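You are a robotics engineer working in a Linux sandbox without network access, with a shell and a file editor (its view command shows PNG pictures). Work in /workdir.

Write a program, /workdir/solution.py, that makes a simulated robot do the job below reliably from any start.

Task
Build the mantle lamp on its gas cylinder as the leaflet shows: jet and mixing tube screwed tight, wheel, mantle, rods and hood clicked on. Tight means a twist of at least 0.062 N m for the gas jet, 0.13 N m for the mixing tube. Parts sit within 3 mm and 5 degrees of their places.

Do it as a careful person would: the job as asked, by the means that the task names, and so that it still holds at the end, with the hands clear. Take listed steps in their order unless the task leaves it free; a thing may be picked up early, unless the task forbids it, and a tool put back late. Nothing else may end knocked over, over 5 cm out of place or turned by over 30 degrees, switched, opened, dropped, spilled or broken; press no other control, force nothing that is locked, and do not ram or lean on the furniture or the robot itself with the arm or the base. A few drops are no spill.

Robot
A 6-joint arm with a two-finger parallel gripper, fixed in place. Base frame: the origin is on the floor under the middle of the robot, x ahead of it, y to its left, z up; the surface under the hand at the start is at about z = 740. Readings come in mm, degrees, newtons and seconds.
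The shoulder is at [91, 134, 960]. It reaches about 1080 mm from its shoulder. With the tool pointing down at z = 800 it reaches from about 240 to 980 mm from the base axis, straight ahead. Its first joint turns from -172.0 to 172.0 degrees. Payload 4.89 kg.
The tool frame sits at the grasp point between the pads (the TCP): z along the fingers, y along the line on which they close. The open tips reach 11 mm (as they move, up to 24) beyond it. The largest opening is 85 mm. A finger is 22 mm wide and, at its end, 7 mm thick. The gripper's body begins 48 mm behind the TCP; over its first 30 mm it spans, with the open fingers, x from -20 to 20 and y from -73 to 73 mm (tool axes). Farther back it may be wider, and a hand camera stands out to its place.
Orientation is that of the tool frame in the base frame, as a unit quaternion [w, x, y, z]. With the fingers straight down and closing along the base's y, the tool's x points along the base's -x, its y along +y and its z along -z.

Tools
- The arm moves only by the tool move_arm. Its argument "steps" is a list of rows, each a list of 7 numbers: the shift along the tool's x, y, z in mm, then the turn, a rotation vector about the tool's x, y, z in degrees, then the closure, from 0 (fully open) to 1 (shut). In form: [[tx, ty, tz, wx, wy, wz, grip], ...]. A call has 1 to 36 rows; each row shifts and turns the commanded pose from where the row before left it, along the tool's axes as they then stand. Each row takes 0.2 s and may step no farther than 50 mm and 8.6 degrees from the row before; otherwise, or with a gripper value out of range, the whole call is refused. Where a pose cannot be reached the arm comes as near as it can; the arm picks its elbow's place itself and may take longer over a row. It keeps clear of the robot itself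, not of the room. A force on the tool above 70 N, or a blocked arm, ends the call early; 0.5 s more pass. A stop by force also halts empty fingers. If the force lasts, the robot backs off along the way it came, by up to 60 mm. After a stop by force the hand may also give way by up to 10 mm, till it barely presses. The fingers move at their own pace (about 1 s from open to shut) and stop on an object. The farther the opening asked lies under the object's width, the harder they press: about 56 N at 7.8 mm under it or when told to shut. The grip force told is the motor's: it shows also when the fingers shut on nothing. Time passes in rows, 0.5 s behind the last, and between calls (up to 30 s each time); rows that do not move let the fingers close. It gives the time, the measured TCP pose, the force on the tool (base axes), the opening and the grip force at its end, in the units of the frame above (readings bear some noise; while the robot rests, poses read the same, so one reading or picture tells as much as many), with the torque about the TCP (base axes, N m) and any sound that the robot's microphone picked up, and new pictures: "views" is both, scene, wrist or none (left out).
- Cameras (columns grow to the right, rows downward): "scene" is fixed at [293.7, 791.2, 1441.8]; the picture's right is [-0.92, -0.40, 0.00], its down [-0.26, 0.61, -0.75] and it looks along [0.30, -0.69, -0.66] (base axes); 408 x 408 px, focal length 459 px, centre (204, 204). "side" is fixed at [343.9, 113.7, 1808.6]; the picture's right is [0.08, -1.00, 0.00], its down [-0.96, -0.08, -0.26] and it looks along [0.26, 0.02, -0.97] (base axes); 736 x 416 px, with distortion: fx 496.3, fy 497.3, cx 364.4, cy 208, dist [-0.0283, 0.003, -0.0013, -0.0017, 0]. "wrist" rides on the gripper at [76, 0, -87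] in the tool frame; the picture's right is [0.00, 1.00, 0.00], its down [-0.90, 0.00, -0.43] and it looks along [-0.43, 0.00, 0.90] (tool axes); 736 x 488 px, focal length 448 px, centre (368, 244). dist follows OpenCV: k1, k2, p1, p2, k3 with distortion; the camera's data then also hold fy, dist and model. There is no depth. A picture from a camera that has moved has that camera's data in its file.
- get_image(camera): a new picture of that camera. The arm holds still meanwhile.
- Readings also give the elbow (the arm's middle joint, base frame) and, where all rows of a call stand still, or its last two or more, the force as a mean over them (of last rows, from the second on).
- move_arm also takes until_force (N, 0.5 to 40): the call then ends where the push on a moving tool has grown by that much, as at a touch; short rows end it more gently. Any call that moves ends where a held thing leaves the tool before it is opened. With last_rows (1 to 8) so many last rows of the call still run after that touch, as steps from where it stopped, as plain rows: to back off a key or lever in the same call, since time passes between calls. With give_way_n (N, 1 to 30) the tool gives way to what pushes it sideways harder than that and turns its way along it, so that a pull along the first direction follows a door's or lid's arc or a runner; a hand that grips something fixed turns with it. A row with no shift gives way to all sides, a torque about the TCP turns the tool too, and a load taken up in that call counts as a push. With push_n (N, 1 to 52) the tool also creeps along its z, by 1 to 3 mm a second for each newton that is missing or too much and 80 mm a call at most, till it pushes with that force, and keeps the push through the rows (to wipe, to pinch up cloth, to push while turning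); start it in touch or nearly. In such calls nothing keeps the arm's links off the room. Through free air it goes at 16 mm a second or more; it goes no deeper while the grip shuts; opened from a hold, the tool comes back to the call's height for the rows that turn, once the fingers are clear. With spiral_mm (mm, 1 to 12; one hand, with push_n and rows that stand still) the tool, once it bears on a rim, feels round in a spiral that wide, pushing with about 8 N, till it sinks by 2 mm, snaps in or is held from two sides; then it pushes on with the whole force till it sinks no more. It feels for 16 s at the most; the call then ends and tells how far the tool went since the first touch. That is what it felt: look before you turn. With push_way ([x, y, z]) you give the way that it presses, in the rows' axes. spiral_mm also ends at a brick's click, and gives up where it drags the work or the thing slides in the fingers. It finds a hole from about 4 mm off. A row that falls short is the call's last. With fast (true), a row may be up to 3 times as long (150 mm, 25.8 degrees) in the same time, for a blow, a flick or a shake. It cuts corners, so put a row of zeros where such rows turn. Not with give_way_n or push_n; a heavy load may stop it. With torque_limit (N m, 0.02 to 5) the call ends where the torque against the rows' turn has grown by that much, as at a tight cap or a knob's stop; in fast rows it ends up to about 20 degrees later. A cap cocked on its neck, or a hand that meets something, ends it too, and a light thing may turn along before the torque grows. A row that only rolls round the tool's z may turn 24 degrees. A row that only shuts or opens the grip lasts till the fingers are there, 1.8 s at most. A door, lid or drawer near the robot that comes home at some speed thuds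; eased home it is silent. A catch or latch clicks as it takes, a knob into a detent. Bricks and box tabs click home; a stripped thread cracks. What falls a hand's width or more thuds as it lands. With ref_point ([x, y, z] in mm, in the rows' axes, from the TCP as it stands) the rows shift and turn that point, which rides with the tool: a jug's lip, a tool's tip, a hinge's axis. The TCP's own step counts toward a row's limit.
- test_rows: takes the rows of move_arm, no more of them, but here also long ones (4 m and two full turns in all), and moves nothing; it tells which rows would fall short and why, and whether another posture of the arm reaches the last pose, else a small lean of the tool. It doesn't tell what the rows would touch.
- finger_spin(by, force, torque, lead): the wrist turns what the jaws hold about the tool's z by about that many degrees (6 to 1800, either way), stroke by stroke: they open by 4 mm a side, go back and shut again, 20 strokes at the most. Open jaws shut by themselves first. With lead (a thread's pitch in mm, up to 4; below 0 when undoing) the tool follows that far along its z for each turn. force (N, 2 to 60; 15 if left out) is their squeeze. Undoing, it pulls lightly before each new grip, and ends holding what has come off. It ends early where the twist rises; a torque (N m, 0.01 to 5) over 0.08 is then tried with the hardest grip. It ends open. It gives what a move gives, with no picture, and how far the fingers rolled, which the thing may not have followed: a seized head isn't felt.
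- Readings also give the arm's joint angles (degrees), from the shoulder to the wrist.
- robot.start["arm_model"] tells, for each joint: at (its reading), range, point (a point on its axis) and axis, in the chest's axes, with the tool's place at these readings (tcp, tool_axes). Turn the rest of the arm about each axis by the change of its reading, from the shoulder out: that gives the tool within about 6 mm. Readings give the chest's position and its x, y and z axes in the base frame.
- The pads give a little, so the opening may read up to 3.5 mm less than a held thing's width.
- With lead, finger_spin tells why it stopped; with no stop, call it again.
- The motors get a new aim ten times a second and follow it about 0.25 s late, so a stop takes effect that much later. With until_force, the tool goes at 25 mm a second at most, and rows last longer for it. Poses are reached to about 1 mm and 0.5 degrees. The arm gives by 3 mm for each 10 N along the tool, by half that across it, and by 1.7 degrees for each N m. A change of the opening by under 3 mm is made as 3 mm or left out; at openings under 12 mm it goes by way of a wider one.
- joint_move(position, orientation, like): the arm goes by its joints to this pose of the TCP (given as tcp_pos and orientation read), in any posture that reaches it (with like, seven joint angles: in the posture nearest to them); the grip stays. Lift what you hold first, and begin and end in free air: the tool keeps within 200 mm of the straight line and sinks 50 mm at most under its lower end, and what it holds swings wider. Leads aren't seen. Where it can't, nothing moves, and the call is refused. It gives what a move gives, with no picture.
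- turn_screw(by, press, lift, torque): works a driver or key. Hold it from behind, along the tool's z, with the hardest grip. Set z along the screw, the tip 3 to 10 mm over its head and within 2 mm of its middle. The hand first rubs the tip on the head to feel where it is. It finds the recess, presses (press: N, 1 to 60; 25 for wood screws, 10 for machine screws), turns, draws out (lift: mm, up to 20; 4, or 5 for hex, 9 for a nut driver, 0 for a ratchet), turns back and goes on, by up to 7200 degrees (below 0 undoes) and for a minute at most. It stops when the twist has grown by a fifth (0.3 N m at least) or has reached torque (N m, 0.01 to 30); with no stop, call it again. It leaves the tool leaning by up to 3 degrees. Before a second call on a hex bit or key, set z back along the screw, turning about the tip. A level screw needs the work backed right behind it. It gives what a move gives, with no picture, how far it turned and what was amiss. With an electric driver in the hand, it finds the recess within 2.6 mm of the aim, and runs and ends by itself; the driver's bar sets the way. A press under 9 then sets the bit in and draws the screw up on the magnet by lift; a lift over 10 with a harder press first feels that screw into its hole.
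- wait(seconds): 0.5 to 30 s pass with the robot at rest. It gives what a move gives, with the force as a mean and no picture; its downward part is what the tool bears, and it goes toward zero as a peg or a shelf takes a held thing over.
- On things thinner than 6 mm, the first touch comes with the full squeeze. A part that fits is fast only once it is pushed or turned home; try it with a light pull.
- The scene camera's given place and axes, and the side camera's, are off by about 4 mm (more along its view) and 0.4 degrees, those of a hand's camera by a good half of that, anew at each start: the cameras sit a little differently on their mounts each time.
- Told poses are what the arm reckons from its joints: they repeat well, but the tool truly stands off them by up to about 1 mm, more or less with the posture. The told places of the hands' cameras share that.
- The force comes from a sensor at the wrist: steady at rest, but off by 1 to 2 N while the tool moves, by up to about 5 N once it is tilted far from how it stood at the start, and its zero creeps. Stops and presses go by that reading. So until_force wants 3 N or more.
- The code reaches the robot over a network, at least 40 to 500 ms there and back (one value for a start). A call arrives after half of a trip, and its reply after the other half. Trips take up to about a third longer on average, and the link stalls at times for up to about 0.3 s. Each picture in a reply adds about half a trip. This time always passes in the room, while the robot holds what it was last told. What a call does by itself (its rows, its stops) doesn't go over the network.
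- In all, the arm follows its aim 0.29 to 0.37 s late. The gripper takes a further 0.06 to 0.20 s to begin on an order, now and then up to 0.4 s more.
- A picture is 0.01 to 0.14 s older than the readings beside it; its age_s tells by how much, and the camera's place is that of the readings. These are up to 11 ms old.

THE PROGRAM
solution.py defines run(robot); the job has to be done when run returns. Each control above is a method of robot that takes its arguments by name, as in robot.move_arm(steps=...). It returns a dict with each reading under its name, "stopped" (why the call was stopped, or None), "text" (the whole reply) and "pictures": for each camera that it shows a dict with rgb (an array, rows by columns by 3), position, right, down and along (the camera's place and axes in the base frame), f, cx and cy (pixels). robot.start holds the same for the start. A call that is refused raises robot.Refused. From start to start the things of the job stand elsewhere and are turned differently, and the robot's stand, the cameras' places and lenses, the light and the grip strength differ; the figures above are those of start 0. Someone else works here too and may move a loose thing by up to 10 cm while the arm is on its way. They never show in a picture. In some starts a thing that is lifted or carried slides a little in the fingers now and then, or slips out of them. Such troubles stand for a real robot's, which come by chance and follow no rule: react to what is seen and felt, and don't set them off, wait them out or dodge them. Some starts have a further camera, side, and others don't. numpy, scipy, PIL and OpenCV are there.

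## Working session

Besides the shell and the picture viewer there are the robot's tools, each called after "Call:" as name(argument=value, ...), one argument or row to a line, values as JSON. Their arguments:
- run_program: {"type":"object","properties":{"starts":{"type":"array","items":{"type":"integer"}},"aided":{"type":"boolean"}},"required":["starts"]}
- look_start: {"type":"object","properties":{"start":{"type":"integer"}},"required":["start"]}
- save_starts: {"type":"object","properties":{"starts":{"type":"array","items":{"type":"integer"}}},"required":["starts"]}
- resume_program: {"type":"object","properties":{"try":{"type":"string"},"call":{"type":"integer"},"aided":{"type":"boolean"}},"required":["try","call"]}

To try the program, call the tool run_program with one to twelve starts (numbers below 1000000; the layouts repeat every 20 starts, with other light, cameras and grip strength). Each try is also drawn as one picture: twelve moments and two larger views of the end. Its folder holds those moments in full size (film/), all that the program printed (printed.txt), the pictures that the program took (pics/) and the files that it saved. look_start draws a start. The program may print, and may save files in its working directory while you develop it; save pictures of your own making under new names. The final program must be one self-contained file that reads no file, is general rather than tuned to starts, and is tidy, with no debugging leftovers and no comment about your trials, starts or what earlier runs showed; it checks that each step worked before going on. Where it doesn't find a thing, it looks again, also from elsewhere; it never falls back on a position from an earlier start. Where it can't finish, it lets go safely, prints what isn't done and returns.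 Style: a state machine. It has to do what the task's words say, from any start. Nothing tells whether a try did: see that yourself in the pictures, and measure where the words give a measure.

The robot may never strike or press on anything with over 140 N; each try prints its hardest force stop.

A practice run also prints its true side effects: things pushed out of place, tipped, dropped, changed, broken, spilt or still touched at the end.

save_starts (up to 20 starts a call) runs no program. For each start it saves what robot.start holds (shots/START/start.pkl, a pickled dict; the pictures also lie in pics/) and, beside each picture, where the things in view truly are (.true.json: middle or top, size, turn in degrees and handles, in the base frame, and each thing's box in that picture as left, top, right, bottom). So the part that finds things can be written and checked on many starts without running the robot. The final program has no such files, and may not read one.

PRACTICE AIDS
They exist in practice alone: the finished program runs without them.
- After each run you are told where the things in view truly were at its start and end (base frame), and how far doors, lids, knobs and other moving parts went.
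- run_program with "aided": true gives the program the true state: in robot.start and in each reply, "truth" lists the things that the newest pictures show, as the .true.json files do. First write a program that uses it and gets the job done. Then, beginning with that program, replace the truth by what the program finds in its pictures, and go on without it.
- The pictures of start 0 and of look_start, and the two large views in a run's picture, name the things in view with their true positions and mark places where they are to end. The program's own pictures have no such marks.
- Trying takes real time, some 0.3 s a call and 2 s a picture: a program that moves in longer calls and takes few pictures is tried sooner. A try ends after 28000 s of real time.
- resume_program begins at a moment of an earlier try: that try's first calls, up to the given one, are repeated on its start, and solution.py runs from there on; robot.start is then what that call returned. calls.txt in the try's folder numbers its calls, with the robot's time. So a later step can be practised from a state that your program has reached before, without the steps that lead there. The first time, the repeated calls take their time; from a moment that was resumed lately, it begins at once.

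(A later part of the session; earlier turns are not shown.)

```bash
cd /workdir && cat src/m5_locate.py src/m6_plan.py
```

```text
# ---------------------------------------------------------------------------------------------
# Seeing: from pictures to poses
# ---------------------------------------------------------------------------------------------

LEVEL = (1e-3, 1e-3)  # slack of a thing that cannot lean


def patches(pictures, colour, level, around, reach, keep=None, cell=2.0):
    """The patches of a colour on a level plane, the largest first, each as points on its rim."""
    corner, cells = np.r_[around[:2] - reach, level], (int(2 * reach / cell),) * 2
    seen = sum(p.from_above(p.free.astype(np.float32), corner, cells, cell) for p in pictures)
    shown = sum(p.from_above(p.colour(colour) * p.free, corner, cells, cell) for p in pictures)
    mask = shown > 0.6 * np.maximum(seen, 0.5)
    if keep:
        mask[rows, columns] = keep(corner + cell * np.c_[columns, rows, 0 * rows])
    mask = cv2.morphologyEx(mask.astype(np.uint8), cv2.MORPH_OPEN, np.ones((4, 4), np.uint8))
    rims = sorted(cv2.findContours(mask, cv2.RETR_EXTERNAL, cv2.CHAIN_APPROX_SIMPLE)[0], key=cv2.contourArea)
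    return [(corner[:2] + cell * rim[:, 0]).astype(np.float32) for rim in reversed(rims)]


def oblong(rim, level, facing):
    """The pose of the box around a rim, y along its long side and x roughly as facing; and its size."""
    middle, size, yaw = cv2.minAreaRect(rim)
    short = heading(yaw + (90 if size[0] > size[1] else 0))
    return Pose((*middle, level), turn(bearing(short * np.sign(short @ facing)) * Z)), np.sort(size)


def locate_cylinder(pictures, rough):
    """The cylinder's pose: its place from its colour, its turn from its spindle."""
    _, point = spot(pictures[-1], "cylinder", rough.p[2], rough.p, 90)
    tank = fit(pictures, SHAPES["tank"], Pose((*point[:2], rough.p[2])), (30, 30, 30, *LEVEL, 1e-3), (), (24, 16, 8, 5), "blue").pose
    fits = [fit(pictures, SHAPES["cylinder"], tank @ Pose(R=turn(yaw * Z)), (5, 5, 10, *LEVEL, 10), (), (12, 8, 5, 3))
            for yaw in range(0, 360, 10)]
    return max(fits, key=lambda found: found.score).pose


def locate_board(pictures, lamp):
    rims = [rim for rim in patches(pictures, "green", lamp.p[2], lamp.p, 560) if cv2.contourArea(rim) > 3000]
    if not rims:
        raise Trouble("the mat was not found")
    pose, size = oblong(np.concatenate(rims), lamp.p[2], lamp.R[:, 0])
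    found = fit(pictures, SHAPES["mat"], pose, (20, 20, 1e-3, *LEVEL, 3), reaches=(12, 7, 4), colour="green")
    if np.abs(size - 2 * BOARD.half[:2]).max() > 40 or found.score < 0.25:
        raise Trouble("the board was not seen as a whole")
    return found.pose


def locate_rack(pictures, board):
    shape = SHAPES["rack"]

    def on_board(points):
        return distance_to_box(board.inner(points)[:, :2], BOARD.half[:2]) < -15

    for rim in patches(pictures, "wood", board.p[2] + shape.height, board.p, 420, on_board):
        pose, size = oblong(rim, board.p[2], board.R[:, 0])
        if np.abs(size - 2 * shape.half[:2]).max() < 25:
            return fit(pictures, shape, pose, (10, 10, 1e-3, *LEVEL, 5), reaches=(10, 6, 4, 2)).pose
    raise Trouble("the rack of the rods was not found")


def locate_leaflet(pictures, board):
    """The leaflet leans away from the board, so the near side of its white patch is its foot."""
    def off_board(points):
        return board.inner(points)[:, 0] > BOARD.half[0]

    table = board.p[2] - BOARD.height
    rims = patches(pictures, "paper", table, board.p, 620, off_board)
    if not rims or cv2.contourArea(rims[0]) < 8000:
        return None
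    hull = cv2.approxPolyDP(cv2.convexHull(rims[0]), 5, True)[:, 0]
    hull = board.inner(np.c_[hull, np.full(len(hull), table)])
    sides = [(a, b) for a, b in zip(hull, np.roll(hull, -1, axis=0)) if a[1] - b[1] > 2 * abs(a[0] - b[0])]
    if not sides:
        return None
    a, b = max(sides, key=lambda side: side[0][1] - side[1][1])
    return board @ Pose((a + b) / 2, turn((bearing(a - b) - 90) * Z))


def rack_holes(rack):
    return [rack @ Pose((0, y, 0)) for y in (-60, -20, 20, 60)]


def masking_things(bench, name):
    """The known things that could be taken for this one."""
    alike = [kind for kind, look in LOOKS.items() if look.colour == LOOKS[kind_of(name)].colour]
    unlike = (name, "glass", "rack") if kind_of(name) == "rod" else (name, "glass")
    return [thing for other, thing in bench.things.items()
            if other not in unlike and (thing.radius > 55 or kind_of(other) in alike)]


def sightings(pictures, bench, name, around, reach):
    """The places where the thing may be, the likeliest first; each as (score, point, picture) per picture."""
    kind, known = kind_of(name), masking_things(bench, name)
    found = [(*spot(picture, kind, bench.board.p[2], around, reach, known), picture) for picture in pictures]
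    found = sorted((f for f in found if f[0] >= LOOKS[kind].least), key=lambda f: -f[0])
    places = []
    while found:
        places.append([f for f in found if length(f[1] - found[0][1]) < 30])
        found = [f for f in found if length(f[1] - found[0][1]) >= 30]
    return places


def meeting_point(place):
    """Where the lines of sight to a thing meet."""
    normal, target = 0.01 * np.eye(3), 0.01 * place[0][1]
    for _, point, picture in place:
        sight = unit(point - picture.eye.p)
        square = np.eye(3) - np.outer(sight, sight)
        normal, target = normal + square, target + square @ point
    return np.linalg.solve(normal, target)


def hanging(shape, point, rotation):
    """The pose of a shape with its middle at the point."""
    return Pose(point - rotation @ shape.middle, rotation)


def resting(shape, point, ground, rotation):
    """The pose of a shape that rests on level ground, with its middle over the point."""
    lowest = ((shape.corners - shape.middle) @ rotation.T)[:, 2].min()
    return hanging(shape, vector(*point[:2], ground - lowest), rotation)


def at_rest(kind, pose, ground):
    """The pose in which a thing comes to rest when it is let go."""
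    tilt = min(LOOKS[kind].rests, key=lambda rest: abs(rest - angle(pose.axis, Z)))
    axis = turn(bearing(pose.axis) * Z) @ turn(tilt * Y) @ Z
    return resting(SHAPES[kind], pose.outer(SHAPES[kind].middle), ground, swing(pose.axis, axis) @ pose.R)


RESTING_SLACK = (15, 15, 0.3, *LEVEL, 40)
FREE_SLACK = (15, 15, 10, 25, 25, 40)
GOOD_FIT = 0.55


def attitudes(tilts):
    return [turn(yaw * Z) @ turn(tilt * Y) for tilt in tilts for yaw in (range(0, 360, 30) if tilt % 180 else (0,))]


def likely_poses(bench, kind, point):
    """How a thing may lie there, each with its slack: at rest, or tipped over the board's edge."""
    shape, turns, mat = SHAPES[kind], attitudes(LOOKS[kind].rests), bench.board.p[2]
    inside = bench.edge_distance(point)
    grounds = [mat] * (inside > -6) + [mat - BOARD.height] * (inside < 0)
    found = [(resting(shape, point, ground, rotation), RESTING_SLACK) for ground in grounds for rotation in turns]
    if -length(shape.half) < inside < 0.5 * length(shape.half) + 4 and kind != "glass":
        inward = unit(vector(*(bench.edge_distance(point + step) - inside for step in (X, Y)), 0))
        middle = vector(*point[:2], mat - 5 + shape.half.min())
        found += [(hanging(shape, middle, turn(lean * np.cross(inward, Z)) @ rotation), FREE_SLACK)
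                  for lean in ((12,) if shape.half.max() > 30 else (22, 48)) for rotation in turns]
    return found


def tumbled_poses(kind, point):
    """How a thing may lie that is propped on another."""
    tilts = (0, 20) if SHAPES[kind].half[0] > 30 else (0, 30, 60, 90, 120, 150)
    return [(hanging(SHAPES[kind], point, rotation), FREE_SLACK) for rotation in attitudes(tilts)]


def best_fit(pictures, kind, candidates, screens):
    """Fits each candidate to the thing's colour, then the best of them to its edges."""
    shape = SHAPES[kind]
    rough = []
    for pose, slack in candidates:
        found = Fit(pose, 0.0, 0.0)
        if kind != "glass":
            found = fit(pictures, shape, pose, slack, screens, (16, 10, 6, 4), LOOKS[kind].colour)
        rough.append((found.score + 0.06 * (slack is RESTING_SLACK), found, slack))
    rough.sort(key=lambda entry: -entry[0])
    if kind == "rod":  # its gleam has stronger edges than its outline
        return rough[0][1]
    fine = [(merit, fit(pictures, shape, found.pose @ Pose(R=turn(yaw * Z)), slack, screens, (6, 4, 3, 2, 2)))
            for merit, found, slack in rough[:8] for yaw in range(0, 90, 6 if kind == "dish" else 90)]
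    return max(fine, key=lambda entry: entry[1].score + 0.5 * entry[0])[1]


def both_ends(kind, pose):
    """A pose, and the same turned end for end."""
    return pose, pose @ Pose(2 * SHAPES[kind].middle, turn(180 * X))


def hole_first(pictures, pose):
    """The wheel's pose, turned end for end if need be so that its hole is at its lower end."""
    ends = both_ends("wheel", pose)
    index, picture = max(itertools.product((0, 1), pictures),
                         key=lambda view: unit(ends[view[0]].p - view[1].eye.p) @ ends[view[0]].axis)

    def lightness(radius):
        at = picture.pixels(ends[index].outer(circle(radius, 0))).astype(np.float32)
        return np.median(cv2.remap(picture.rgb[..., 0], at[None, :, 0], at[None, :, 1], cv2.INTER_LINEAR))

    return ends[index if lightness(1.5) < 0.85 * lightness(8) else 1 - index]


def right_way_round(pictures, kind, pose):
    """Settles which end is which, where the outline doesn't tell."""
    if kind in ("ring", "sleeve"):
        return max(both_ends(kind, pose), key=lambda end: end.axis[2])
    return hole_first(pictures, pose) if kind == "wheel" else pose


def locate_lying(pictures, bench, name, around, reach):
    """The pose of a thing that lies within reach of a point, or None if the pictures don't show it."""
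    kind, screens, results = kind_of(name), bench.screens(name), []
    for place in sightings(pictures, bench, name, around, reach)[:3]:
        seen = pictures if kind == "rod" else [picture for _, _, picture in place]
        point = meeting_point(place)
        found = best_fit(seen, kind, likely_poses(bench, kind, point), screens)
        if found.score < 0.7 and len(place) > 1 and kind != "glass":
            tumbled = best_fit(seen, kind, tumbled_poses(kind, point), screens)
            found = tumbled if tumbled.score > found.score + 0.1 else found
        if found.score >= GOOD_FIT:
            results.append((found.score + place[0][0], right_way_round(seen, kind, found.pose)))
    return max(results, key=lambda entry: entry[0])[1] if results else None


def locate_rod(pictures, bench, name, around, reach):
    """A rod stands in its hole, has fallen with its foot toward where that was, or is stuck in the hole's mouth."""
    shape, screens = SHAPES["rod"], bench.screens(name)
    hole = rack_holes(bench.things["rack"].pose)[int(name[-1])]
    upright = fit(pictures, shape, hole, (3, 3, 0.3, 1, 1, 1e-3), screens, (5, 4, 3, 2, 2))
    if upright.score >= GOOD_FIT:
        return upright.pose
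    fallen = locate_lying(pictures, bench, name, around, reach)
    if fallen:
        foot = bench.things[name].pose.p if name in bench.things else hole.p
        return min(both_ends("rod", fallen), key=lambda end: length(end.p - foot))
    stuck = max((fit(pictures, shape, hole @ Pose(20 * Z, rotation), (2, 2, 6, 8, 8, 1e-3), screens, (10, 7, 5, 3, 2))
                 for rotation in attitudes((10, 22))), key=lambda found: found.score)
    return stuck.pose if stuck.score >= GOOD_FIT else None


def locate(pictures, bench, name, around, reach):
    """The pose of a loose thing, or None."""
    return (locate_rod if kind_of(name) == "rod" else locate_lying)(pictures, bench, name, around, reach)


def follow_moved(pictures, bench, name):
    """Notes a thing's new place if the pictures show it near its old one, but not there."""
    middle = bench.things[name].middle
    places = sightings(pictures, bench, name, middle, 110)
    if places and all(length((meeting_point(place) - middle)[:2]) > 20 for place in places):
        pose = locate(pictures, bench, name, middle, 110)
        if pose:
            bench.put(name, pose)


def follow_lamp(pictures, bench):
    """Notes the cylinder's new place if pushing the wheel on has moved it."""
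    found = fit(pictures, SHAPES["valve"], bench.lamp, (3, 3, 1e-3, *LEVEL, 3), bench.screens("cylinder"))
    if found.score >= 0.5 and length(found.pose.p - bench.lamp.p) > 0.7:
        bench.put("wheel", found.pose @ bench.lamp.inverse() @ bench.things["wheel"].pose)
        bench.put("cylinder", found.pose)


def locate_seated(pictures, bench, name):
    """The fit of a part that was set on the lamp. The jet may have turned on its own."""
    thing = bench.things[name]
    starts = [thing.pose @ Pose(R=turn(yaw * Z)) for yaw in ((0, 15, 30, 45) if name == "jet" else (0,))]
    fits = [fit(pictures, thing.shape, start, (3, 3, 3, 5, 5, 8), bench.screens(name), (6, 4, 3, 2, 2)) for start in starts]
    return max(fits, key=lambda found: found.score)


def locate_in_hand(picture, shape, held):
    """A held part's pose in the tool frame: as it was, unless the picture shows that it has slid.

    Between the pads it can shift along the tool's x or z, or turn about its y.
    """
    pads = (tip_reach(picture.opening) - 6) * Z
    starts = [held] + [held.shifted(by * way) for by in (-5, -3, 3, 5) for way in (X, Z)]
    starts += [held.turned(turn(by * Y), pads) for by in (-9, -6, -3, 3, 6, 9)]
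    results = []
    for start in starts:
        found = fit([picture], shape, picture.tool @ start, (0.12, 0.02, 0.12, 0.02, 0.5, 0.02), (), (6, 4, 3, 2),
                    axes=picture.tool.R)
        pose = picture.tool.inverse() @ found.pose
        slide = math.hypot(length(pose.outer(held.inner(pads)) - pads), angle(pose.axis, held.axis) / 2)
        results.append((found.score - 0.025 * slide, slide, pose))
    _, slide, pose = max(results, key=lambda entry: entry[0])
    return pose if slide > 1.4 else held


# ---------------------------------------------------------------------------------------------
# The steps of the leaflet, and how each part is held
# ---------------------------------------------------------------------------------------------

# slant: of the tool against the part's axis. along, sink, aside: where the middle of the finger
# tips lies, up the axis, beyond it and beside it. width: of the part there. opening: to approach it.
Grip = namedtuple("Grip", "slant along sink aside width opening")
GRIPS = {
    "wheel": [Grip(75, 10, 9.0, 0, 28.6, 45), Grip(90, 11.1, 11.0, 0, 28.6, 45), Grip(55, 10, 5.5, 0, 28.6, 45)],
    "dish": [Grip(0, 5.0, 0, 0, 76.5, 85), Grip(6, 5.6, 0, 0, 76.5, 85), Grip(12, 6.4, 0, 0, 76.5, 85)],
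    "ring": [Grip(0, 1.6, 0, 0, 31.8, 46), Grip(20, 5, 0, 0, 31.8, 46)],
    "jet": [Grip(45, 4.2, -3.5, 0, 11.5, 22), Grip(60, 5.7, -1.2, 0, 11.5, 22), Grip(0, 8.5, 0, 0, 11.5, 22)],
    "tube": [Grip(0, 5, 0, 0, 25.7, 40), Grip(53, 23.6, 0.2, 0, 17.9, 34), Grip(75, 26, 3.2, 0, 17.9, 34)],
    "sleeve": [Grip(0, 2, 0, 0, 24.6, 38), Grip(20, 5.2, 0, 0, 24.6, 38), Grip(45, 3, 2, 0, 24.6, 38)],
    "mantle": [Grip(60, 2.5, 4.5, 0, 24.9, 42), Grip(48, -1.2, 0.6, 0, 24.9, 42), Grip(75, 4.5, 5.5, 0, 24.9, 42)],
    "rod": [Grip(0, 66, 0, 0, 6.9, 20), Grip(20, 68, 4, 0, 6.9, 20), Grip(75, 70, 3, 0, 6.9, 20),
            Grip(90, 72, 3.2, 0, 6.9, 20), Grip(78, 72, 1.2, 0, 6.9, 20), Grip(68, 72, -0.7, 0, 6.9, 20)],
    "glass": [Grip(0, 72, 0, 40.3, 4.0, 18)],
    "hood": [Grip(0, 24.5, 0, 0, 19.8, 36), Grip(20, 27.8, 0, 0, 19.8, 36)],
}

# seat: the part's height over the mat in the finished lamp. travel: how far it goes on from where
# it first meets the lamp. click: the hardest push for a part that clicks. thread, torque, turning:
# for a part that is screwed, how far it goes in, the twist it gets and the grip to give it with.
Step = namedtuple("Step", "name seat travel click thread torque turning", defaults=(0, 0, 0, None))
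STEPS = [
    Step("wheel", 70.1, 12, click=45),
    Step("dish", 122, 28),
    Step("ring", 129.2, 21),
    Step("jet", 142.2, 8, thread=3, torque=0.11, turning=Grip(0, 9.3, 0, 0, 11.5, 22)),
    Step("tube", 139.1, 23, thread=3, torque=0.22, turning=Grip(0, 5.9, 0, 0, 25.7, 36)),
    Step("sleeve", 152.5, 31),
    Step("mantle", 175.2, 8, click=48),
    *(Step(f"rod {k}", 126, 10, click=48) for k in range(4)),
    Step("glass", 126, 97),
    Step("hood", 215, 8, click=62),
]
THREAD_PITCH = 1.0
APPROACH = 55.0
HOVER = 9.0


def seat_of(step, bench):
    """The part's pose in the finished lamp."""
    if step.name == "wheel":
        return bench.lamp @ SPINDLE @ Pose(step.seat * Z)
    if kind_of(step.name) == "rod":
        socket = bench.things["dish"].pose.outer(SOCKETS[int(step.name[-1])])
        return Pose((*socket[:2], bench.lamp.p[2] + step.seat))
    return bench.lamp @ Pose(step.seat * Z)


def tool_on_part(grip, roll, side):
    """The tool's pose in the part's frame; side tells on which side the camera is."""
    along = vector(math.sin(math.radians(grip.slant)), 0, -math.cos(math.radians(grip.slant)))
    tips = vector(grip.sink, grip.aside, grip.along)
    axes = np.c_[np.cross(side * Y, along), side * Y, along]
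    return Pose(R=turn(roll * Z)) @ Pose(tips - along * tip_reach(grip.width), axes)


def stance(yaw, pitch=0):
    """The tool pointing down, pitched away from its camera and turned about the vertical."""
    return turn(yaw * Z) @ turn(-pitch * Y) @ POINTING_DOWN


def backed_off(tool, by):
    return tool.shifted(-by * tool.axis)


Choice = namedtuple("Choice", "cost grip tool")


def cheapest(choices, surcharge):
    """The choice that costs the least with its surcharge, which is costly to reckon; or None."""
    best = Choice(math.inf, None, None)
    for choice in sorted(choices, key=lambda choice: choice.cost):
        if choice.cost >= best.cost - 0.2:
            break
        best = min(best, choice._replace(cost=choice.cost + surcharge(choice)), key=lambda choice: choice.cost)
    return best if best.tool else None


def wrist_cost(bench, tool):
    posture = bench.kinematics.posture(tool)
    return (posture.roll / 150) ** 2 if posture else math.inf


def room_cost(bench, way, opening, cloud, least):
    """What it costs to come near things along a way; infinite under the least gaps."""
    tips = rest = FAR
    for pose in way:
        tips, rest = np.minimum((tips, rest), bench.gaps(pose, opening, cloud))
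        if tips < least.tips or rest < least.rest:
            return math.inf
    return max(0, 8 - tips) / 4 + max(0, 18 - rest) / 6


def picking_cost(bench, tool, grip, cloud):
    """What it costs to take a part with the tool in that pose: for nearness to things, and for earlier failures."""
    way = [backed_off(tool, by) for by in np.linspace(0, APPROACH, 5)] + [tool.shifted(Z * by) for by in (20, 40)]
    stages = [(tool, grip.width)] + [(pose, grip.opening) for pose in way[:2]]

    def scrapes(margin):
        return any(bench.ground_gap(pose, opening, margin=margin) < -0.6 for pose, opening in stages)

    if tool.axis[2] > -0.45 or scrapes(1.0) or bench.gaps(tool, grip.width, cloud).tips < 1:
        return math.inf
    failures = sum(length(tool.p - failed.p) < 12 and angle(tool.axis, failed.axis) < 10
                   and abs(tool.R[:, 1] @ failed.R[:, 1]) > 0.97 for failed in bench.failed_grips)
    return 4 * scrapes(2.4) + 3 * failures + room_cost(bench, way, grip.opening, cloud, Gaps(2.5, 5))


def plan_placing(bench, step, grip, held):
    """The tool's pose with the held part in its seat, turned so as to leave the most room."""
    seat, cloud = seat_of(step, bench), bench.cloud(without=(step.name,))
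    tools = [seat @ Pose(R=turn(roll * Z)) @ held.inverse() for roll in range(0, 360, 90 if step.name == "dish" else 15)]

    def surcharge(choice):
        way = [choice.tool.shifted(seat.axis * by) for by in np.linspace(step.thread, step.travel + HOVER, 3)]
        way += [backed_off(way[0], by) for by in (25, APPROACH)] + [way[-1].shifted(15 * Z)]
        return room_cost(bench, way, grip.opening, cloud, Gaps(0, 3))

    return cheapest([Choice(wrist_cost(bench, tool) + angle(tool.axis, -Z) / 30, grip, tool) for tool in tools], surcharge)


def plan_picking(bench, step):
    """A grip that serves both to take the part and to set it on."""
    kind, part, cloud = kind_of(step.name), bench.things[step.name].pose, bench.cloud(without=(step.name,))
    rolls = np.arange(0, 360, {"dish": 90, "wheel": 45}.get(kind, 15))
    if angle(part.axis, Z) > 5 and kind not in ("dish", "wheel"):
        rolls = rolls + bearing(-part.R[2])
    choices = []
    for (rank, grip), side in itertools.product(enumerate(GRIPS[kind]), (1, -1)):
        placing = plan_placing(bench, step, grip, tool_on_part(grip, 0, side).inverse())
        for tool in (part @ tool_on_part(grip, roll, side) for roll in rolls if placing):
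            aslant = 6 * abs(tool.R[2, 1]) if grip.slant else 0
            choices.append(Choice(rank + placing.cost + wrist_cost(bench, tool) + aslant, grip, tool))
    return cheapest(choices, lambda choice: picking_cost(bench, choice.tool, choice.grip, cloud))


def plan_shifting(bench, name):
    """A grip that merely serves to lift a small part out of a tight place."""
    thing, cloud = bench.things[name], bench.cloud(without=(name,))
    corners = thing.pose.outer(thing.shape.corners) - thing.middle
    choices = []
    for skew, lean in itertools.product(range(0, 360, 10), (0, 20, -20, 40, -40)):
        axes = stance(bearing(thing.pose.axis) + skew, lean)
        sideways = corners @ axes[:, 1]
        width = np.ptp(sideways)
        cost = abs((skew + 45) % 90 - 45) / 6 + abs(lean) / 20 + width / 30 + wrist_cost(bench, Pose(thing.middle, axes))
        for room, off, lift in itertools.product((9, 6), (0, 3, -3, 5, -5, 7, -7, 9, -9), (0, 1.5, 3, 6, 10)):
            depth = (corners[:, 2].min() + 0.7 + lift + PAD_HALF * abs(axes[2, 0]) - off * axes[2, 0]) / axes[2, 2]
            tips = vector(off, sideways.min() + width / 2, depth - tip_reach(min(width, 30)))
            if width < 52 and 1 < depth < 25:
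                choices.append(Choice(cost + (9 - room) / 3 + abs(off) / 3 + lift / 2 + 6 / depth, Grip(0, 0, 0, 0, width, width + room),
                                      Pose(thing.middle + axes @ tips, axes)))
    return cheapest(choices, lambda choice: picking_cost(bench, choice.tool, choice.grip, cloud))


def plan_laying_aside(bench, step, choice):
    """The tool's pose that lays a part, taken by that choice, on a free place where it can be picked."""
    thing, cloud = bench.things[step.name], bench.cloud(without=(step.name,))
    foot = vector(*thing.middle[:2], thing.skin[:, 2].min())
    held = choice.tool.inverse() @ thing.pose
    choices = []
    for x, y in itertools.product(range(-120, 121, 40), range(-320, 321, 40)):
        place = bench.board.outer(vector(x, y, 0))
        room = np.linalg.norm(cloud[::3, :2] - place[:2], axis=1).min() - thing.radius
        for yaw in (0, 90, -90, 180) if room > 15 else ():
            tool = choice.tool.turned(turn(yaw * Z), foot).shifted(place - foot)
            cost = 0.08 * length(place - foot) + 0.1 * abs(length(place[:2]) - 620) - min(room, 80) + abs(yaw) / 30
            choices.append(Choice(cost / 10 + wrist_cost(bench, tool), choice.grip, tool))

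    def surcharge(aside):
        way = [backed_off(aside.tool, by) for by in np.linspace(0, APPROACH, 4)]
        cost = room_cost(bench, way, aside.grip.opening, cloud, Gaps(5, 8))
        if cost == math.inf:
            return cost
        picking = plan_picking(bench.supposing(step.name, at_rest(kind_of(step.name), aside.tool @ held, bench.level)), step)
        return cost + (max(0, picking.cost - 4) if picking else 6)

    return cheapest(sorted(choices, key=lambda aside: aside.cost)[:30], surcharge)
```

```bash
cd /workdir && cat src/m7_hand.py src/m8_job.py
```

```text
# ---------------------------------------------------------------------------------------------
# Skills: looking, taking, setting on
# ---------------------------------------------------------------------------------------------

Grasp = namedtuple("Grasp", "name tool width opening")  # what was taken, where, and how


class Hand:
    """The gripper and its camera."""

    def __init__(self, arm, bench):
        self.arm, self.bench = arm, bench
        data = arm.reply["pictures"]["wrist"]
        self.camera = arm.pose.inverse() @ Pose(data["position"], np.c_[data["right"], data["down"], data["along"]])
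        self.mount = None
        self.mat_colour = None
        self.load = None
        self.grasp = None

    # Travelling and looking

    def reset_mount(self):
        """Takes the camera to sit where the robot says, until a fit tells it better."""
        self.mount = Pose(self.camera.p @ self.camera.R)

    def go(self, goal, opening=None, views="none"):
        """Travels to a pose through free air."""
        arm = self.arm
        arm.aim = arm.pose
        width = arm.opening if opening is None else opening
        route = self.bench.route(arm.pose, goal, width, self.load)
        if route is None:
            raise Trouble("there is no clear way for the arm")
        if not arm.follow(route + [goal], opening, views):
            self.check_load()
            raise Obstacle("the arm was stopped on its way")

    def picture(self):
        """A picture from where the hand is."""
        arm = self.arm
        if "wrist" not in arm.reply.get("pictures", {}):
            arm.follow([arm.aim], views="wrist")
        picture = Picture(arm.reply["pictures"]["wrist"], arm.pose, arm.opening, self.mount, self.mat_colour)
        self.mat_colour = picture.mat_colour
        return picture

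    def photograph(self, pose):
        self.go(pose, FULL_OPENING, views="wrist")
        return self.picture()

    def viewpoint(self, target, distance, axes, right=0.0, down=-0.1):
        """The tool's pose that shows the target at that place in the picture; None if there is no room."""
        eye = target - distance * (axes @ self.camera.R @ unit(vector(right, down, 1)))
        tool = Pose(eye - axes @ self.camera.p, axes)
        if min(self.bench.gaps(tool, FULL_OPENING, self.bench.cloud())) < 20:
            return None
        return tool if self.bench.ground_gap(tool, FULL_OPENING) > TALLEST_PART else None

    def stereo(self, target, distance, name=None, pitches=(0, 15, -15, 30), yaw=0):
        """Two pictures of a target from well apart; with a name, where nothing hides that thing."""
        sights, pictures = [], []
        for farther, pitch, turned, right in itertools.product(
                (0, 30, 70, 140), pitches, (0, 45, -45, 90, -90, 135, -135), (-0.42, 0.42)):
            tool = self.viewpoint(target, distance + farther, stance(yaw + turned, pitch), right)
            if tool is None:
                continue
            eye = tool.outer(self.camera.p)
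            if any(angle(eye - target, sight) < 35 for sight in sights):
                continue
            if name is None or self.bench.is_in_sight(eye, name, target):
                sights.append(eye - target)
                pictures.append(self.photograph(tool))
                if len(pictures) == 2:
                    break
        if not pictures:
            raise Trouble("there is no place to look from")
        return pictures

    # Taking

    def aim_at(self, name, on_part, opening):
        """Goes to the start of the approach and looks once more. Gives the tool's pose on the part."""
        thing = self.bench.things[name]
        self.go(backed_off(thing.pose @ on_part, APPROACH), opening, views="wrist")
        picture = self.picture()
        sight = swing(Z, unit(thing.middle - picture.eye.p))
        found = fit([picture], thing.shape, thing.pose, (3, 3, 0.02, 0.02, 0.02, 0.02), self.bench.screens(name),
                    (8, 5, 3, 2, 2), axes=sight)
        if found.score < 0.4 or length(found.pose.p - thing.pose.p) > 3:
            raise Trouble("the part is no longer where it was")
        lift = Z * (thing.pose.p - found.pose.p)[2]
        return (found.pose @ on_part).shifted(lift), found.pose

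    def approach(self, tool):
        """Brings the open fingers gently round a part. At the very end they may touch the ground."""
        arm = self.arm
        arm.settle(backed_off(tool, APPROACH), tool.axis, within=0.6)
        if arm.shift(tool.p - arm.pose.p, step=5, until_force=6):
            arm.settle(tool, tool.axis)
        elif (tool.p - arm.pose.p) @ tool.axis > 2:
            arm.move(backed_off(tool, APPROACH))
            raise Trouble("the fingers met something on their way in")

    def take(self, name, choice, tolerance=0.12):
        """Grips a part and lifts it."""
        arm, grip = self.arm, choice.grip
        on_part = self.bench.things[name].pose.inverse() @ choice.tool
        tool, part = self.aim_at(name, on_part, grip.opening)
        self.bench.failed_grips.append(tool)  # until it proves good
        self.approach(tool)
        held = arm.pose.inverse() @ part
        arm.grip(0)
        if arm.opening < 1.5 or abs(arm.opening - grip.width + 0.7) > max(2.5, tolerance * grip.width):
            self.release(grip.opening)
            raise Trouble("the fingers did not close on the part as they should")
        self.bench.failed_grips.pop()
        nominal = on_part.inverse()
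        held = Pose((held.p[0], nominal.p[1], held.p[2]), nominal.R)
        self.load = Thing(self.bench.things.pop(name).shape, held)
        self.grasp = Grasp(name, arm.pose, arm.opening, grip.opening)
        arm.shift(40 * Z, step=10)
        self.check_load()

    def check_load(self):
        """Makes sure that the part is still between the fingers as it was taken."""
        arm, grasp = self.arm, self.grasp
        if self.load and (arm.opening < grasp.width - 2 or "left the tool" in str(arm.reply["stopped"])):
            arm.follow([arm.aim] * 6)
            if arm.opening < 1.5:
                self.bench.put(grasp.name, grasp.tool @ self.load.pose)  # where to look for it first
                self.load = None
                raise Trouble("the part slipped out of the fingers")
            self.grasp = grasp._replace(width=arm.opening)
            raise Trouble("the part turned in the fingers")

    def has_load_slid(self):
        """Looks at the held part, and corrects its pose if it has slid."""
        held = locate_in_hand(self.picture(), self.load.shape, self.load.pose)
        slid = held is not self.load.pose
        self.load = Thing(self.load.shape, held)
        return slid

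    def release(self, opening):
        """Takes the pressure off, opens, and draws the fingers clear."""
        arm = self.arm
        arm.move(arm.pose)
        arm.grip(opening)
        self.load = None
        arm.move(backed_off(arm.aim, APPROACH), step=12)

    def lay_down(self, depth):
        """Lowers the held part by that much, or until it touches, and lets go."""
        arm = self.arm
        arm.shift(-depth * Z, step=2.5, until_force=3)
        self.bench.put(self.grasp.name, arm.pose @ self.load.pose)
        self.release(self.grasp.opening + 4)

    def put_down(self, tool):
        """Lays the held part where the tool has that pose."""
        above = tool.shifted(32 * Z)
        self.go(above)
        self.check_load()
        self.arm.settle(above, -Z)
        self.lay_down(42)

    # Setting on

    def height(self, seat):
        """How far the held part is from its seat, along the seat's axis."""
        return float(seat.inner(self.arm.pose.outer(self.load.pose.p))[2])

    def lower(self, seat, below=4.0):
        """Moves the part toward its seat until it meets something."""
        arm = self.arm
        if self.height(seat) > 45:
            arm.shift(-seat.axis * (self.height(seat) - 20), step=4, until_force=4)
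            if arm.reply["stopped"]:
                return
        arm.shift(-seat.axis * (self.height(seat) + below), step=2, until_force=4)

    def feel(self, seat, radius):
        """Feels round for the opening that the part has missed."""
        arm = self.arm
        arm.follow([arm.aim] * 3, push_n=8, spiral_mm=radius, push_way=(-seat.axis @ arm.aim.R).tolist())
        arm.aim = arm.pose

    def press(self, seat, limit, idle, stride=2.0):
        """Pushes harder stride by stride, giving way sideways, up to the limit or until a click is heard."""
        arm = self.arm
        while not arm.has_heard("snap", "click") and (arm.force - idle) @ seat.axis < limit and self.height(seat) > -6:
            if not arm.shift(0.1 * across(arm.force - idle, seat.axis) - stride * seat.axis):
                break
        return arm.has_heard("snap", "click")

    def screw(self, torque, turns):
        """Turns what stands between the fingers by about so many turns, or until it is that tight.

        Gives the turns made, and whether a second grip could turn it no farther either.
        """
        arm = self.arm
        made, stops = 0.0, 0
        while stops < 2 and made < turns + 1.5:
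            arm.note(arm.robot.finger_spin(by=720, force=15, torque=torque, lead=THREAD_PITCH))
            arm.resume()
            rolled = abs(arm.reply["fingers rolled"]) / 360
            made += rolled
            if "rose to the torque" in str(arm.reply["stopped"]):
                stops = stops + 1 if rolled < 0.15 else 1
            elif arm.reply["stopped"] or rolled < 0.15:
                break
            else:
                stops = 0
        return made, stops == 2
# ---------------------------------------------------------------------------------------------
# The job as a state machine
# ---------------------------------------------------------------------------------------------

class State(Enum):
    FIND_LAMP = auto()
    SURVEY = auto()
    FIND_PART = auto()
    SHIFT_PART = auto()
    PICK = auto()
    SET_ON = auto()
    CHECK = auto()
    TIGHTEN = auto()
    PUT_BACK = auto()
    GIVE_UP = auto()
    LEAVE = auto()
    DONE = auto()


# (yaw, pitch, distance, place in the picture): views of the valve that also calibrate the camera
VALVE_VIEWS = [(0, 0, 280, 0, -0.1), (0, 25, 170, 0.3, 0), (0, -22, 200, -0.3, -0.2), (80, 15, 170, 0, 0),
               (150, -15, 170, 0.2, 0), (60, -10, 260, -0.4, -0.2), (-70, 15, 170, 0, 0), (-120, -15, 170, -0.2, -0.2)]
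OVERVIEWS = [(550, 130), (550, 380), (550, -120), (420, 200)]
SURVEY_SPOTS = [(-170, -280), (-170, 0), (-170, 280), (50, 280), (50, 0), (50, -280)]
LOOK_YAWS = (0, 60, -60, 30, -30, 90)
BENCH_REACH = (240, 470)
MOST_VISITS = 14  # of one state in one step
MOST_OBSTACLES = 3


class Job:
    """Each state is a method that does its work and names the next state."""

    def __init__(self, robot):
        self.arm = Arm(robot)
        self.bench = Bench(self.arm.kinematics)
        self.hand = Hand(self.arm, self.bench)
        self.steps = list(STEPS)  # those still to do
        self.plan = None  # how the part is picked
        self.released = None  # the pose in which the part was left on the lamp
        self.turns = Counter()
        self.visits = Counter()
        self.obstacles = 0

    def run(self, state=State.FIND_LAMP):
        while state is not State.DONE:
            self.visits[state, self.step] += 1
            if self.visits[state, self.step] > MOST_VISITS:
                state = State.GIVE_UP
            try:
                state = getattr(self, state.name.lower())()
            except (Trouble, self.arm.robot.Refused) as trouble:
                print(f"{self.step.name}: {trouble}")
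                self.arm.aim = self.arm.pose
                state = self.after_trouble(state, trouble)

    def after_trouble(self, state, trouble):
        """The state that deals with a trouble."""
        if state in (State.GIVE_UP, State.LEAVE):
            return State.LEAVE if state is State.GIVE_UP else State.DONE
        if isinstance(trouble, Obstacle):
            self.obstacles += 1
            self.bench.headroom += 50
        if self.obstacles > MOST_OBSTACLES:
            return State.GIVE_UP
        if self.hand.load:
            return State.PUT_BACK
        if "rack" not in self.bench.things:
            return State.FIND_LAMP
        if self.released:
            return State.CHECK
        return State.SURVEY if isinstance(trouble, Obstacle) else State.FIND_PART

    def earlier(self, state):
        """How often the state has been entered before, in this step."""
        return self.visits[state, self.step] - 1

    @property
    def step(self):
        return self.steps[0] if self.steps else STEPS[-1]

    @property
    def loose(self):
        """The names of the things that may lie anywhere, the large ones first."""
        names = ["block"] + [step.name for step in self.steps if kind_of(step.name) != "rod" or step is self.step]
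        return sorted(names, key=lambda name: list(LOOKS).index(kind_of(name)))

    def next_step(self):
        self.steps.pop(0)
        self.released = None
        return State.FIND_PART if self.steps else State.LEAVE

    def find_lamp(self):
        """Finds the cylinder, then measures its valve and the camera's mount from all sides."""
        hand, bench = self.hand, self.bench
        hand.reset_mount()
        for x, y in np.roll(OVERVIEWS, -self.earlier(State.FIND_LAMP), axis=0):
            over = hand.photograph(Pose((x, y, bench.level + 400), stance(0)))
            score, point = spot(over, "cylinder", bench.level, vector(x + 160, y, 0), (350, 500))
            if score >= LOOKS["cylinder"].least:
                break
        else:
            raise Trouble("the gas cylinder was not found")
        bench.put("cylinder", Pose((*point[:2], bench.level)))
        views = []
        for yaw, pitch, distance, right, down in VALVE_VIEWS:
            valve = bench.lamp.outer(vector(-15, 0, 125))
            axes = stance(yaw, pitch)
            pose = first(hand.viewpoint(valve, distance + farther, axes, right, down) for farther in (0, 40, 80, 130))
            if pose:
                views.append(hand.photograph(pose))
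            if pose and len(views) == 1:
                bench.put("cylinder", locate_cylinder([over] + views, bench.lamp))
        found = fit(views, SHAPES["valve"], bench.lamp, (10, 10, 10, *LEVEL, 5), reaches=(16, 12, 8, 5, 3, 2, 2),
                    calibrate=True)
        if found.score < GOOD_FIT:
            raise Trouble("the valve was not seen clearly")
        bench.put("cylinder", found.pose)
        return State.SURVEY

    def survey(self):
        """Looks over the whole bench, each time from other places, and notes where the things are."""
        hand, bench, name = self.hand, self.bench, self.step.name
        again = self.earlier(State.SURVEY)
        pictures = []
        for x, y in SURVEY_SPOTS:
            target = bench.lamp.outer(vector(x, y, 0)) + 40 * bool(again) * heading(130 * again)
            pose = first(hand.viewpoint(target, 400, stance(0, pitch), 0, -0.2) for pitch in (-14, 0, 10, 20))
            if pose:
                pictures.append(hand.photograph(pose))
        if "rack" not in bench.things:
            bench.board = locate_board(pictures, bench.lamp)
            bench.put("leaflet", locate_leaflet(pictures, bench.board))
            bench.put("rack", locate_rack(pictures, bench.board))
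            for k, hole in enumerate(rack_holes(bench.things["rack"].pose)):
                bench.put(f"rod {k}", hole)
        for other in self.loose:
            bench.put(other, None)
        for other in self.loose:
            bench.put(other, locate(pictures, bench, other, bench.board.p, BENCH_REACH))
        if name not in bench.things:
            raise Trouble("the part was not found")
        self.released = None
        return State.FIND_PART

    def find_part(self):
        """Measures the part from near by, makes sure of its neighbours, and chooses a grip."""
        hand, bench, name = self.hand, self.bench, self.step.name
        if name not in bench.things:
            return State.SURVEY
        thing = bench.things[name]
        pictures = hand.stereo(thing.middle, 215 + 0.5 * thing.radius, name, yaw=LOOK_YAWS[self.earlier(State.FIND_PART) // 2 % len(LOOK_YAWS)])
        bench.put(name, locate(pictures, bench, name, thing.middle, 125))
        if name not in bench.things:
            raise Trouble("the part is no longer where it was")
        if length(bench.things[name].middle - thing.middle) > 30:
            return State.FIND_PART
        for other in self.loose:
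            if other != name and other in bench.things and length(bench.things[other].middle - thing.middle) < 230:
                follow_moved(pictures, bench, other)
        self.plan = plan_picking(bench, self.step)
        return State.PICK if self.plan else State.SHIFT_PART

    def shift_part(self):
        """Lifts the part out of a place where it can't be gripped for its seat, and lays it in the open."""
        plan = plan_shifting(self.bench, self.step.name)
        aside = plan and plan_laying_aside(self.bench, self.step, plan)
        if not aside:
            raise Trouble("there is no room to take the part")
        self.hand.take(self.step.name, plan, tolerance=0.3)
        self.hand.put_down(aside.tool)
        return State.FIND_PART

    def pick(self):
        """Grips the part as planned and lifts it."""
        self.hand.take(self.step.name, self.plan)
        return State.SET_ON

    def set_on(self):
        """Carries the part over its seat, lowers it by feel, presses it home if it clicks, and lets go."""
        arm, hand, bench, step = self.arm, self.hand, self.bench, self.step
        seat, grip = seat_of(step, bench), self.plan.grip
        for look in (True, True, False):
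            placing = plan_placing(bench, step, grip, hand.load.pose)
            if placing is None:
                raise Trouble("there is no room to set the part on")
            hover = placing.tool.shifted(seat.axis * (step.travel + HOVER))
            hand.go(hover, views="wrist")
            hand.check_load()
            if not (look and hand.has_load_slid()):
                break
        arm.settle(hover, -seat.axis)
        idle = arm.force
        arm.sounds.clear()
        hand.lower(seat)
        stands_proud = step.thread + (2.5 if step.click else 0)
        if hand.height(seat) > stands_proud + 1.7:
            hand.press(seat, 7, idle, stride=1.2)
        if hand.height(seat) > stands_proud + 1.7 and not arm.has_heard("snap", "click"):
            hand.feel(seat, 4 + 2 * min(self.earlier(State.SET_ON), 2))
        hand.check_load()
        if hand.height(seat) > stands_proud + (4 if step.click else 2.5):
            raise Trouble("the part does not go on")
        if step.click and not hand.press(seat, step.click, idle):
            raise Trouble("the part does not click")
        self.released = Pose(seat.p + step.thread * seat.axis, (arm.pose @ hand.load.pose).R)
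        self.turns[step.name] = 0
        bench.put(step.name, self.released)
        hand.release(grip.opening)
        return State.CHECK

    def check(self):
        """Looks whether the part stands in its seat. If not, it is taken again from wherever it is."""
        hand, bench, step = self.hand, self.bench, self.step
        look, seat = self.earlier(State.CHECK), seat_of(step, bench)
        expected = self.released.shifted(-min(step.thread, THREAD_PITCH * self.turns[step.name]) * seat.axis)
        bench.put(step.name, expected)
        thing = bench.things[step.name]
        pictures = hand.stereo(thing.middle, 170 + thing.radius, pitches=(15, 0, 30), yaw=LOOK_YAWS[look % len(LOOK_YAWS)])
        if step.name == "wheel":
            follow_lamp(pictures, bench)
            thing = bench.things[step.name]
        found = locate_seated(pictures, bench, step.name)
        off = found.pose.outer(thing.shape.middle) - thing.middle
        if found.score >= 0.4 and length(off) <= 3.5 and angle(found.pose.axis, seat.axis) <= 6:
            if step.name == "dish":
                bench.put(step.name, found.pose)
            return State.TIGHTEN if step.torque else self.next_step()
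        if look % 3 < 2:
            return State.CHECK
        print(f"{step.name}: the part is not in its seat")
        if found.score >= GOOD_FIT:
            bench.put(step.name, found.pose)
            self.plan = plan_picking(bench, step)
            if self.plan:
                return State.PICK
        return State.SURVEY

    def tighten(self):
        """Screws the part home, until two grips in a row end at its torque."""
        hand, bench, step = self.hand, self.bench, self.step
        needed = step.thread / THREAD_PITCH
        standing = Pose(bench.things[step.name].pose.p, bench.lamp.R)
        tool = standing @ tool_on_part(step.turning, 25 * self.earlier(State.TIGHTEN), 1)
        hand.go(backed_off(tool, APPROACH), step.turning.opening)
        hand.approach(tool)
        made, tight = hand.screw(step.torque, needed - self.turns[step.name])
        self.turns[step.name] += made
        hand.release(step.turning.opening)
        if not tight or self.turns[step.name] < needed - 0.7:
            raise Trouble("the part did not screw home")
        bench.put(step.name, seat_of(step, bench))
        return self.next_step()

    def put_back(self):
        """Lifts the held part off the lamp and lays it where it came from, to take it anew."""
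        arm, hand = self.arm, self.hand
        seat = seat_of(self.step, self.bench)
        if length(seat.inner(arm.pose.outer(hand.load.pose.p))[:2]) < 15:
            arm.shift(seat.axis * max(0, self.step.travel + HOVER - hand.height(seat)), step=5)
            hand.check_load()
        hand.put_down(hand.grasp.tool)
        if self.released:
            return State.CHECK
        return State.FIND_LAMP if self.step.name == "wheel" else State.FIND_PART  # its push may have moved the lamp

    def give_up(self):
        """Tells what is not done, and lays a held part down where the hand is."""
        print("Not done: " + ", ".join(step.name for step in self.steps))
        if self.hand.load:
            self.hand.lay_down(self.arm.pose.p[2] - self.bench.level + BOARD.height)
        return State.LEAVE

    def leave(self):
        """Takes the hand well away from the lamp."""
        if self.bench.things and not self.hand.load:
            self.hand.go(Pose(self.bench.lamp.outer(vector(-220, 0, 350)), stance(0)), FULL_OPENING)
        return State.DONE


def run(robot):
    Job(robot).run()
```

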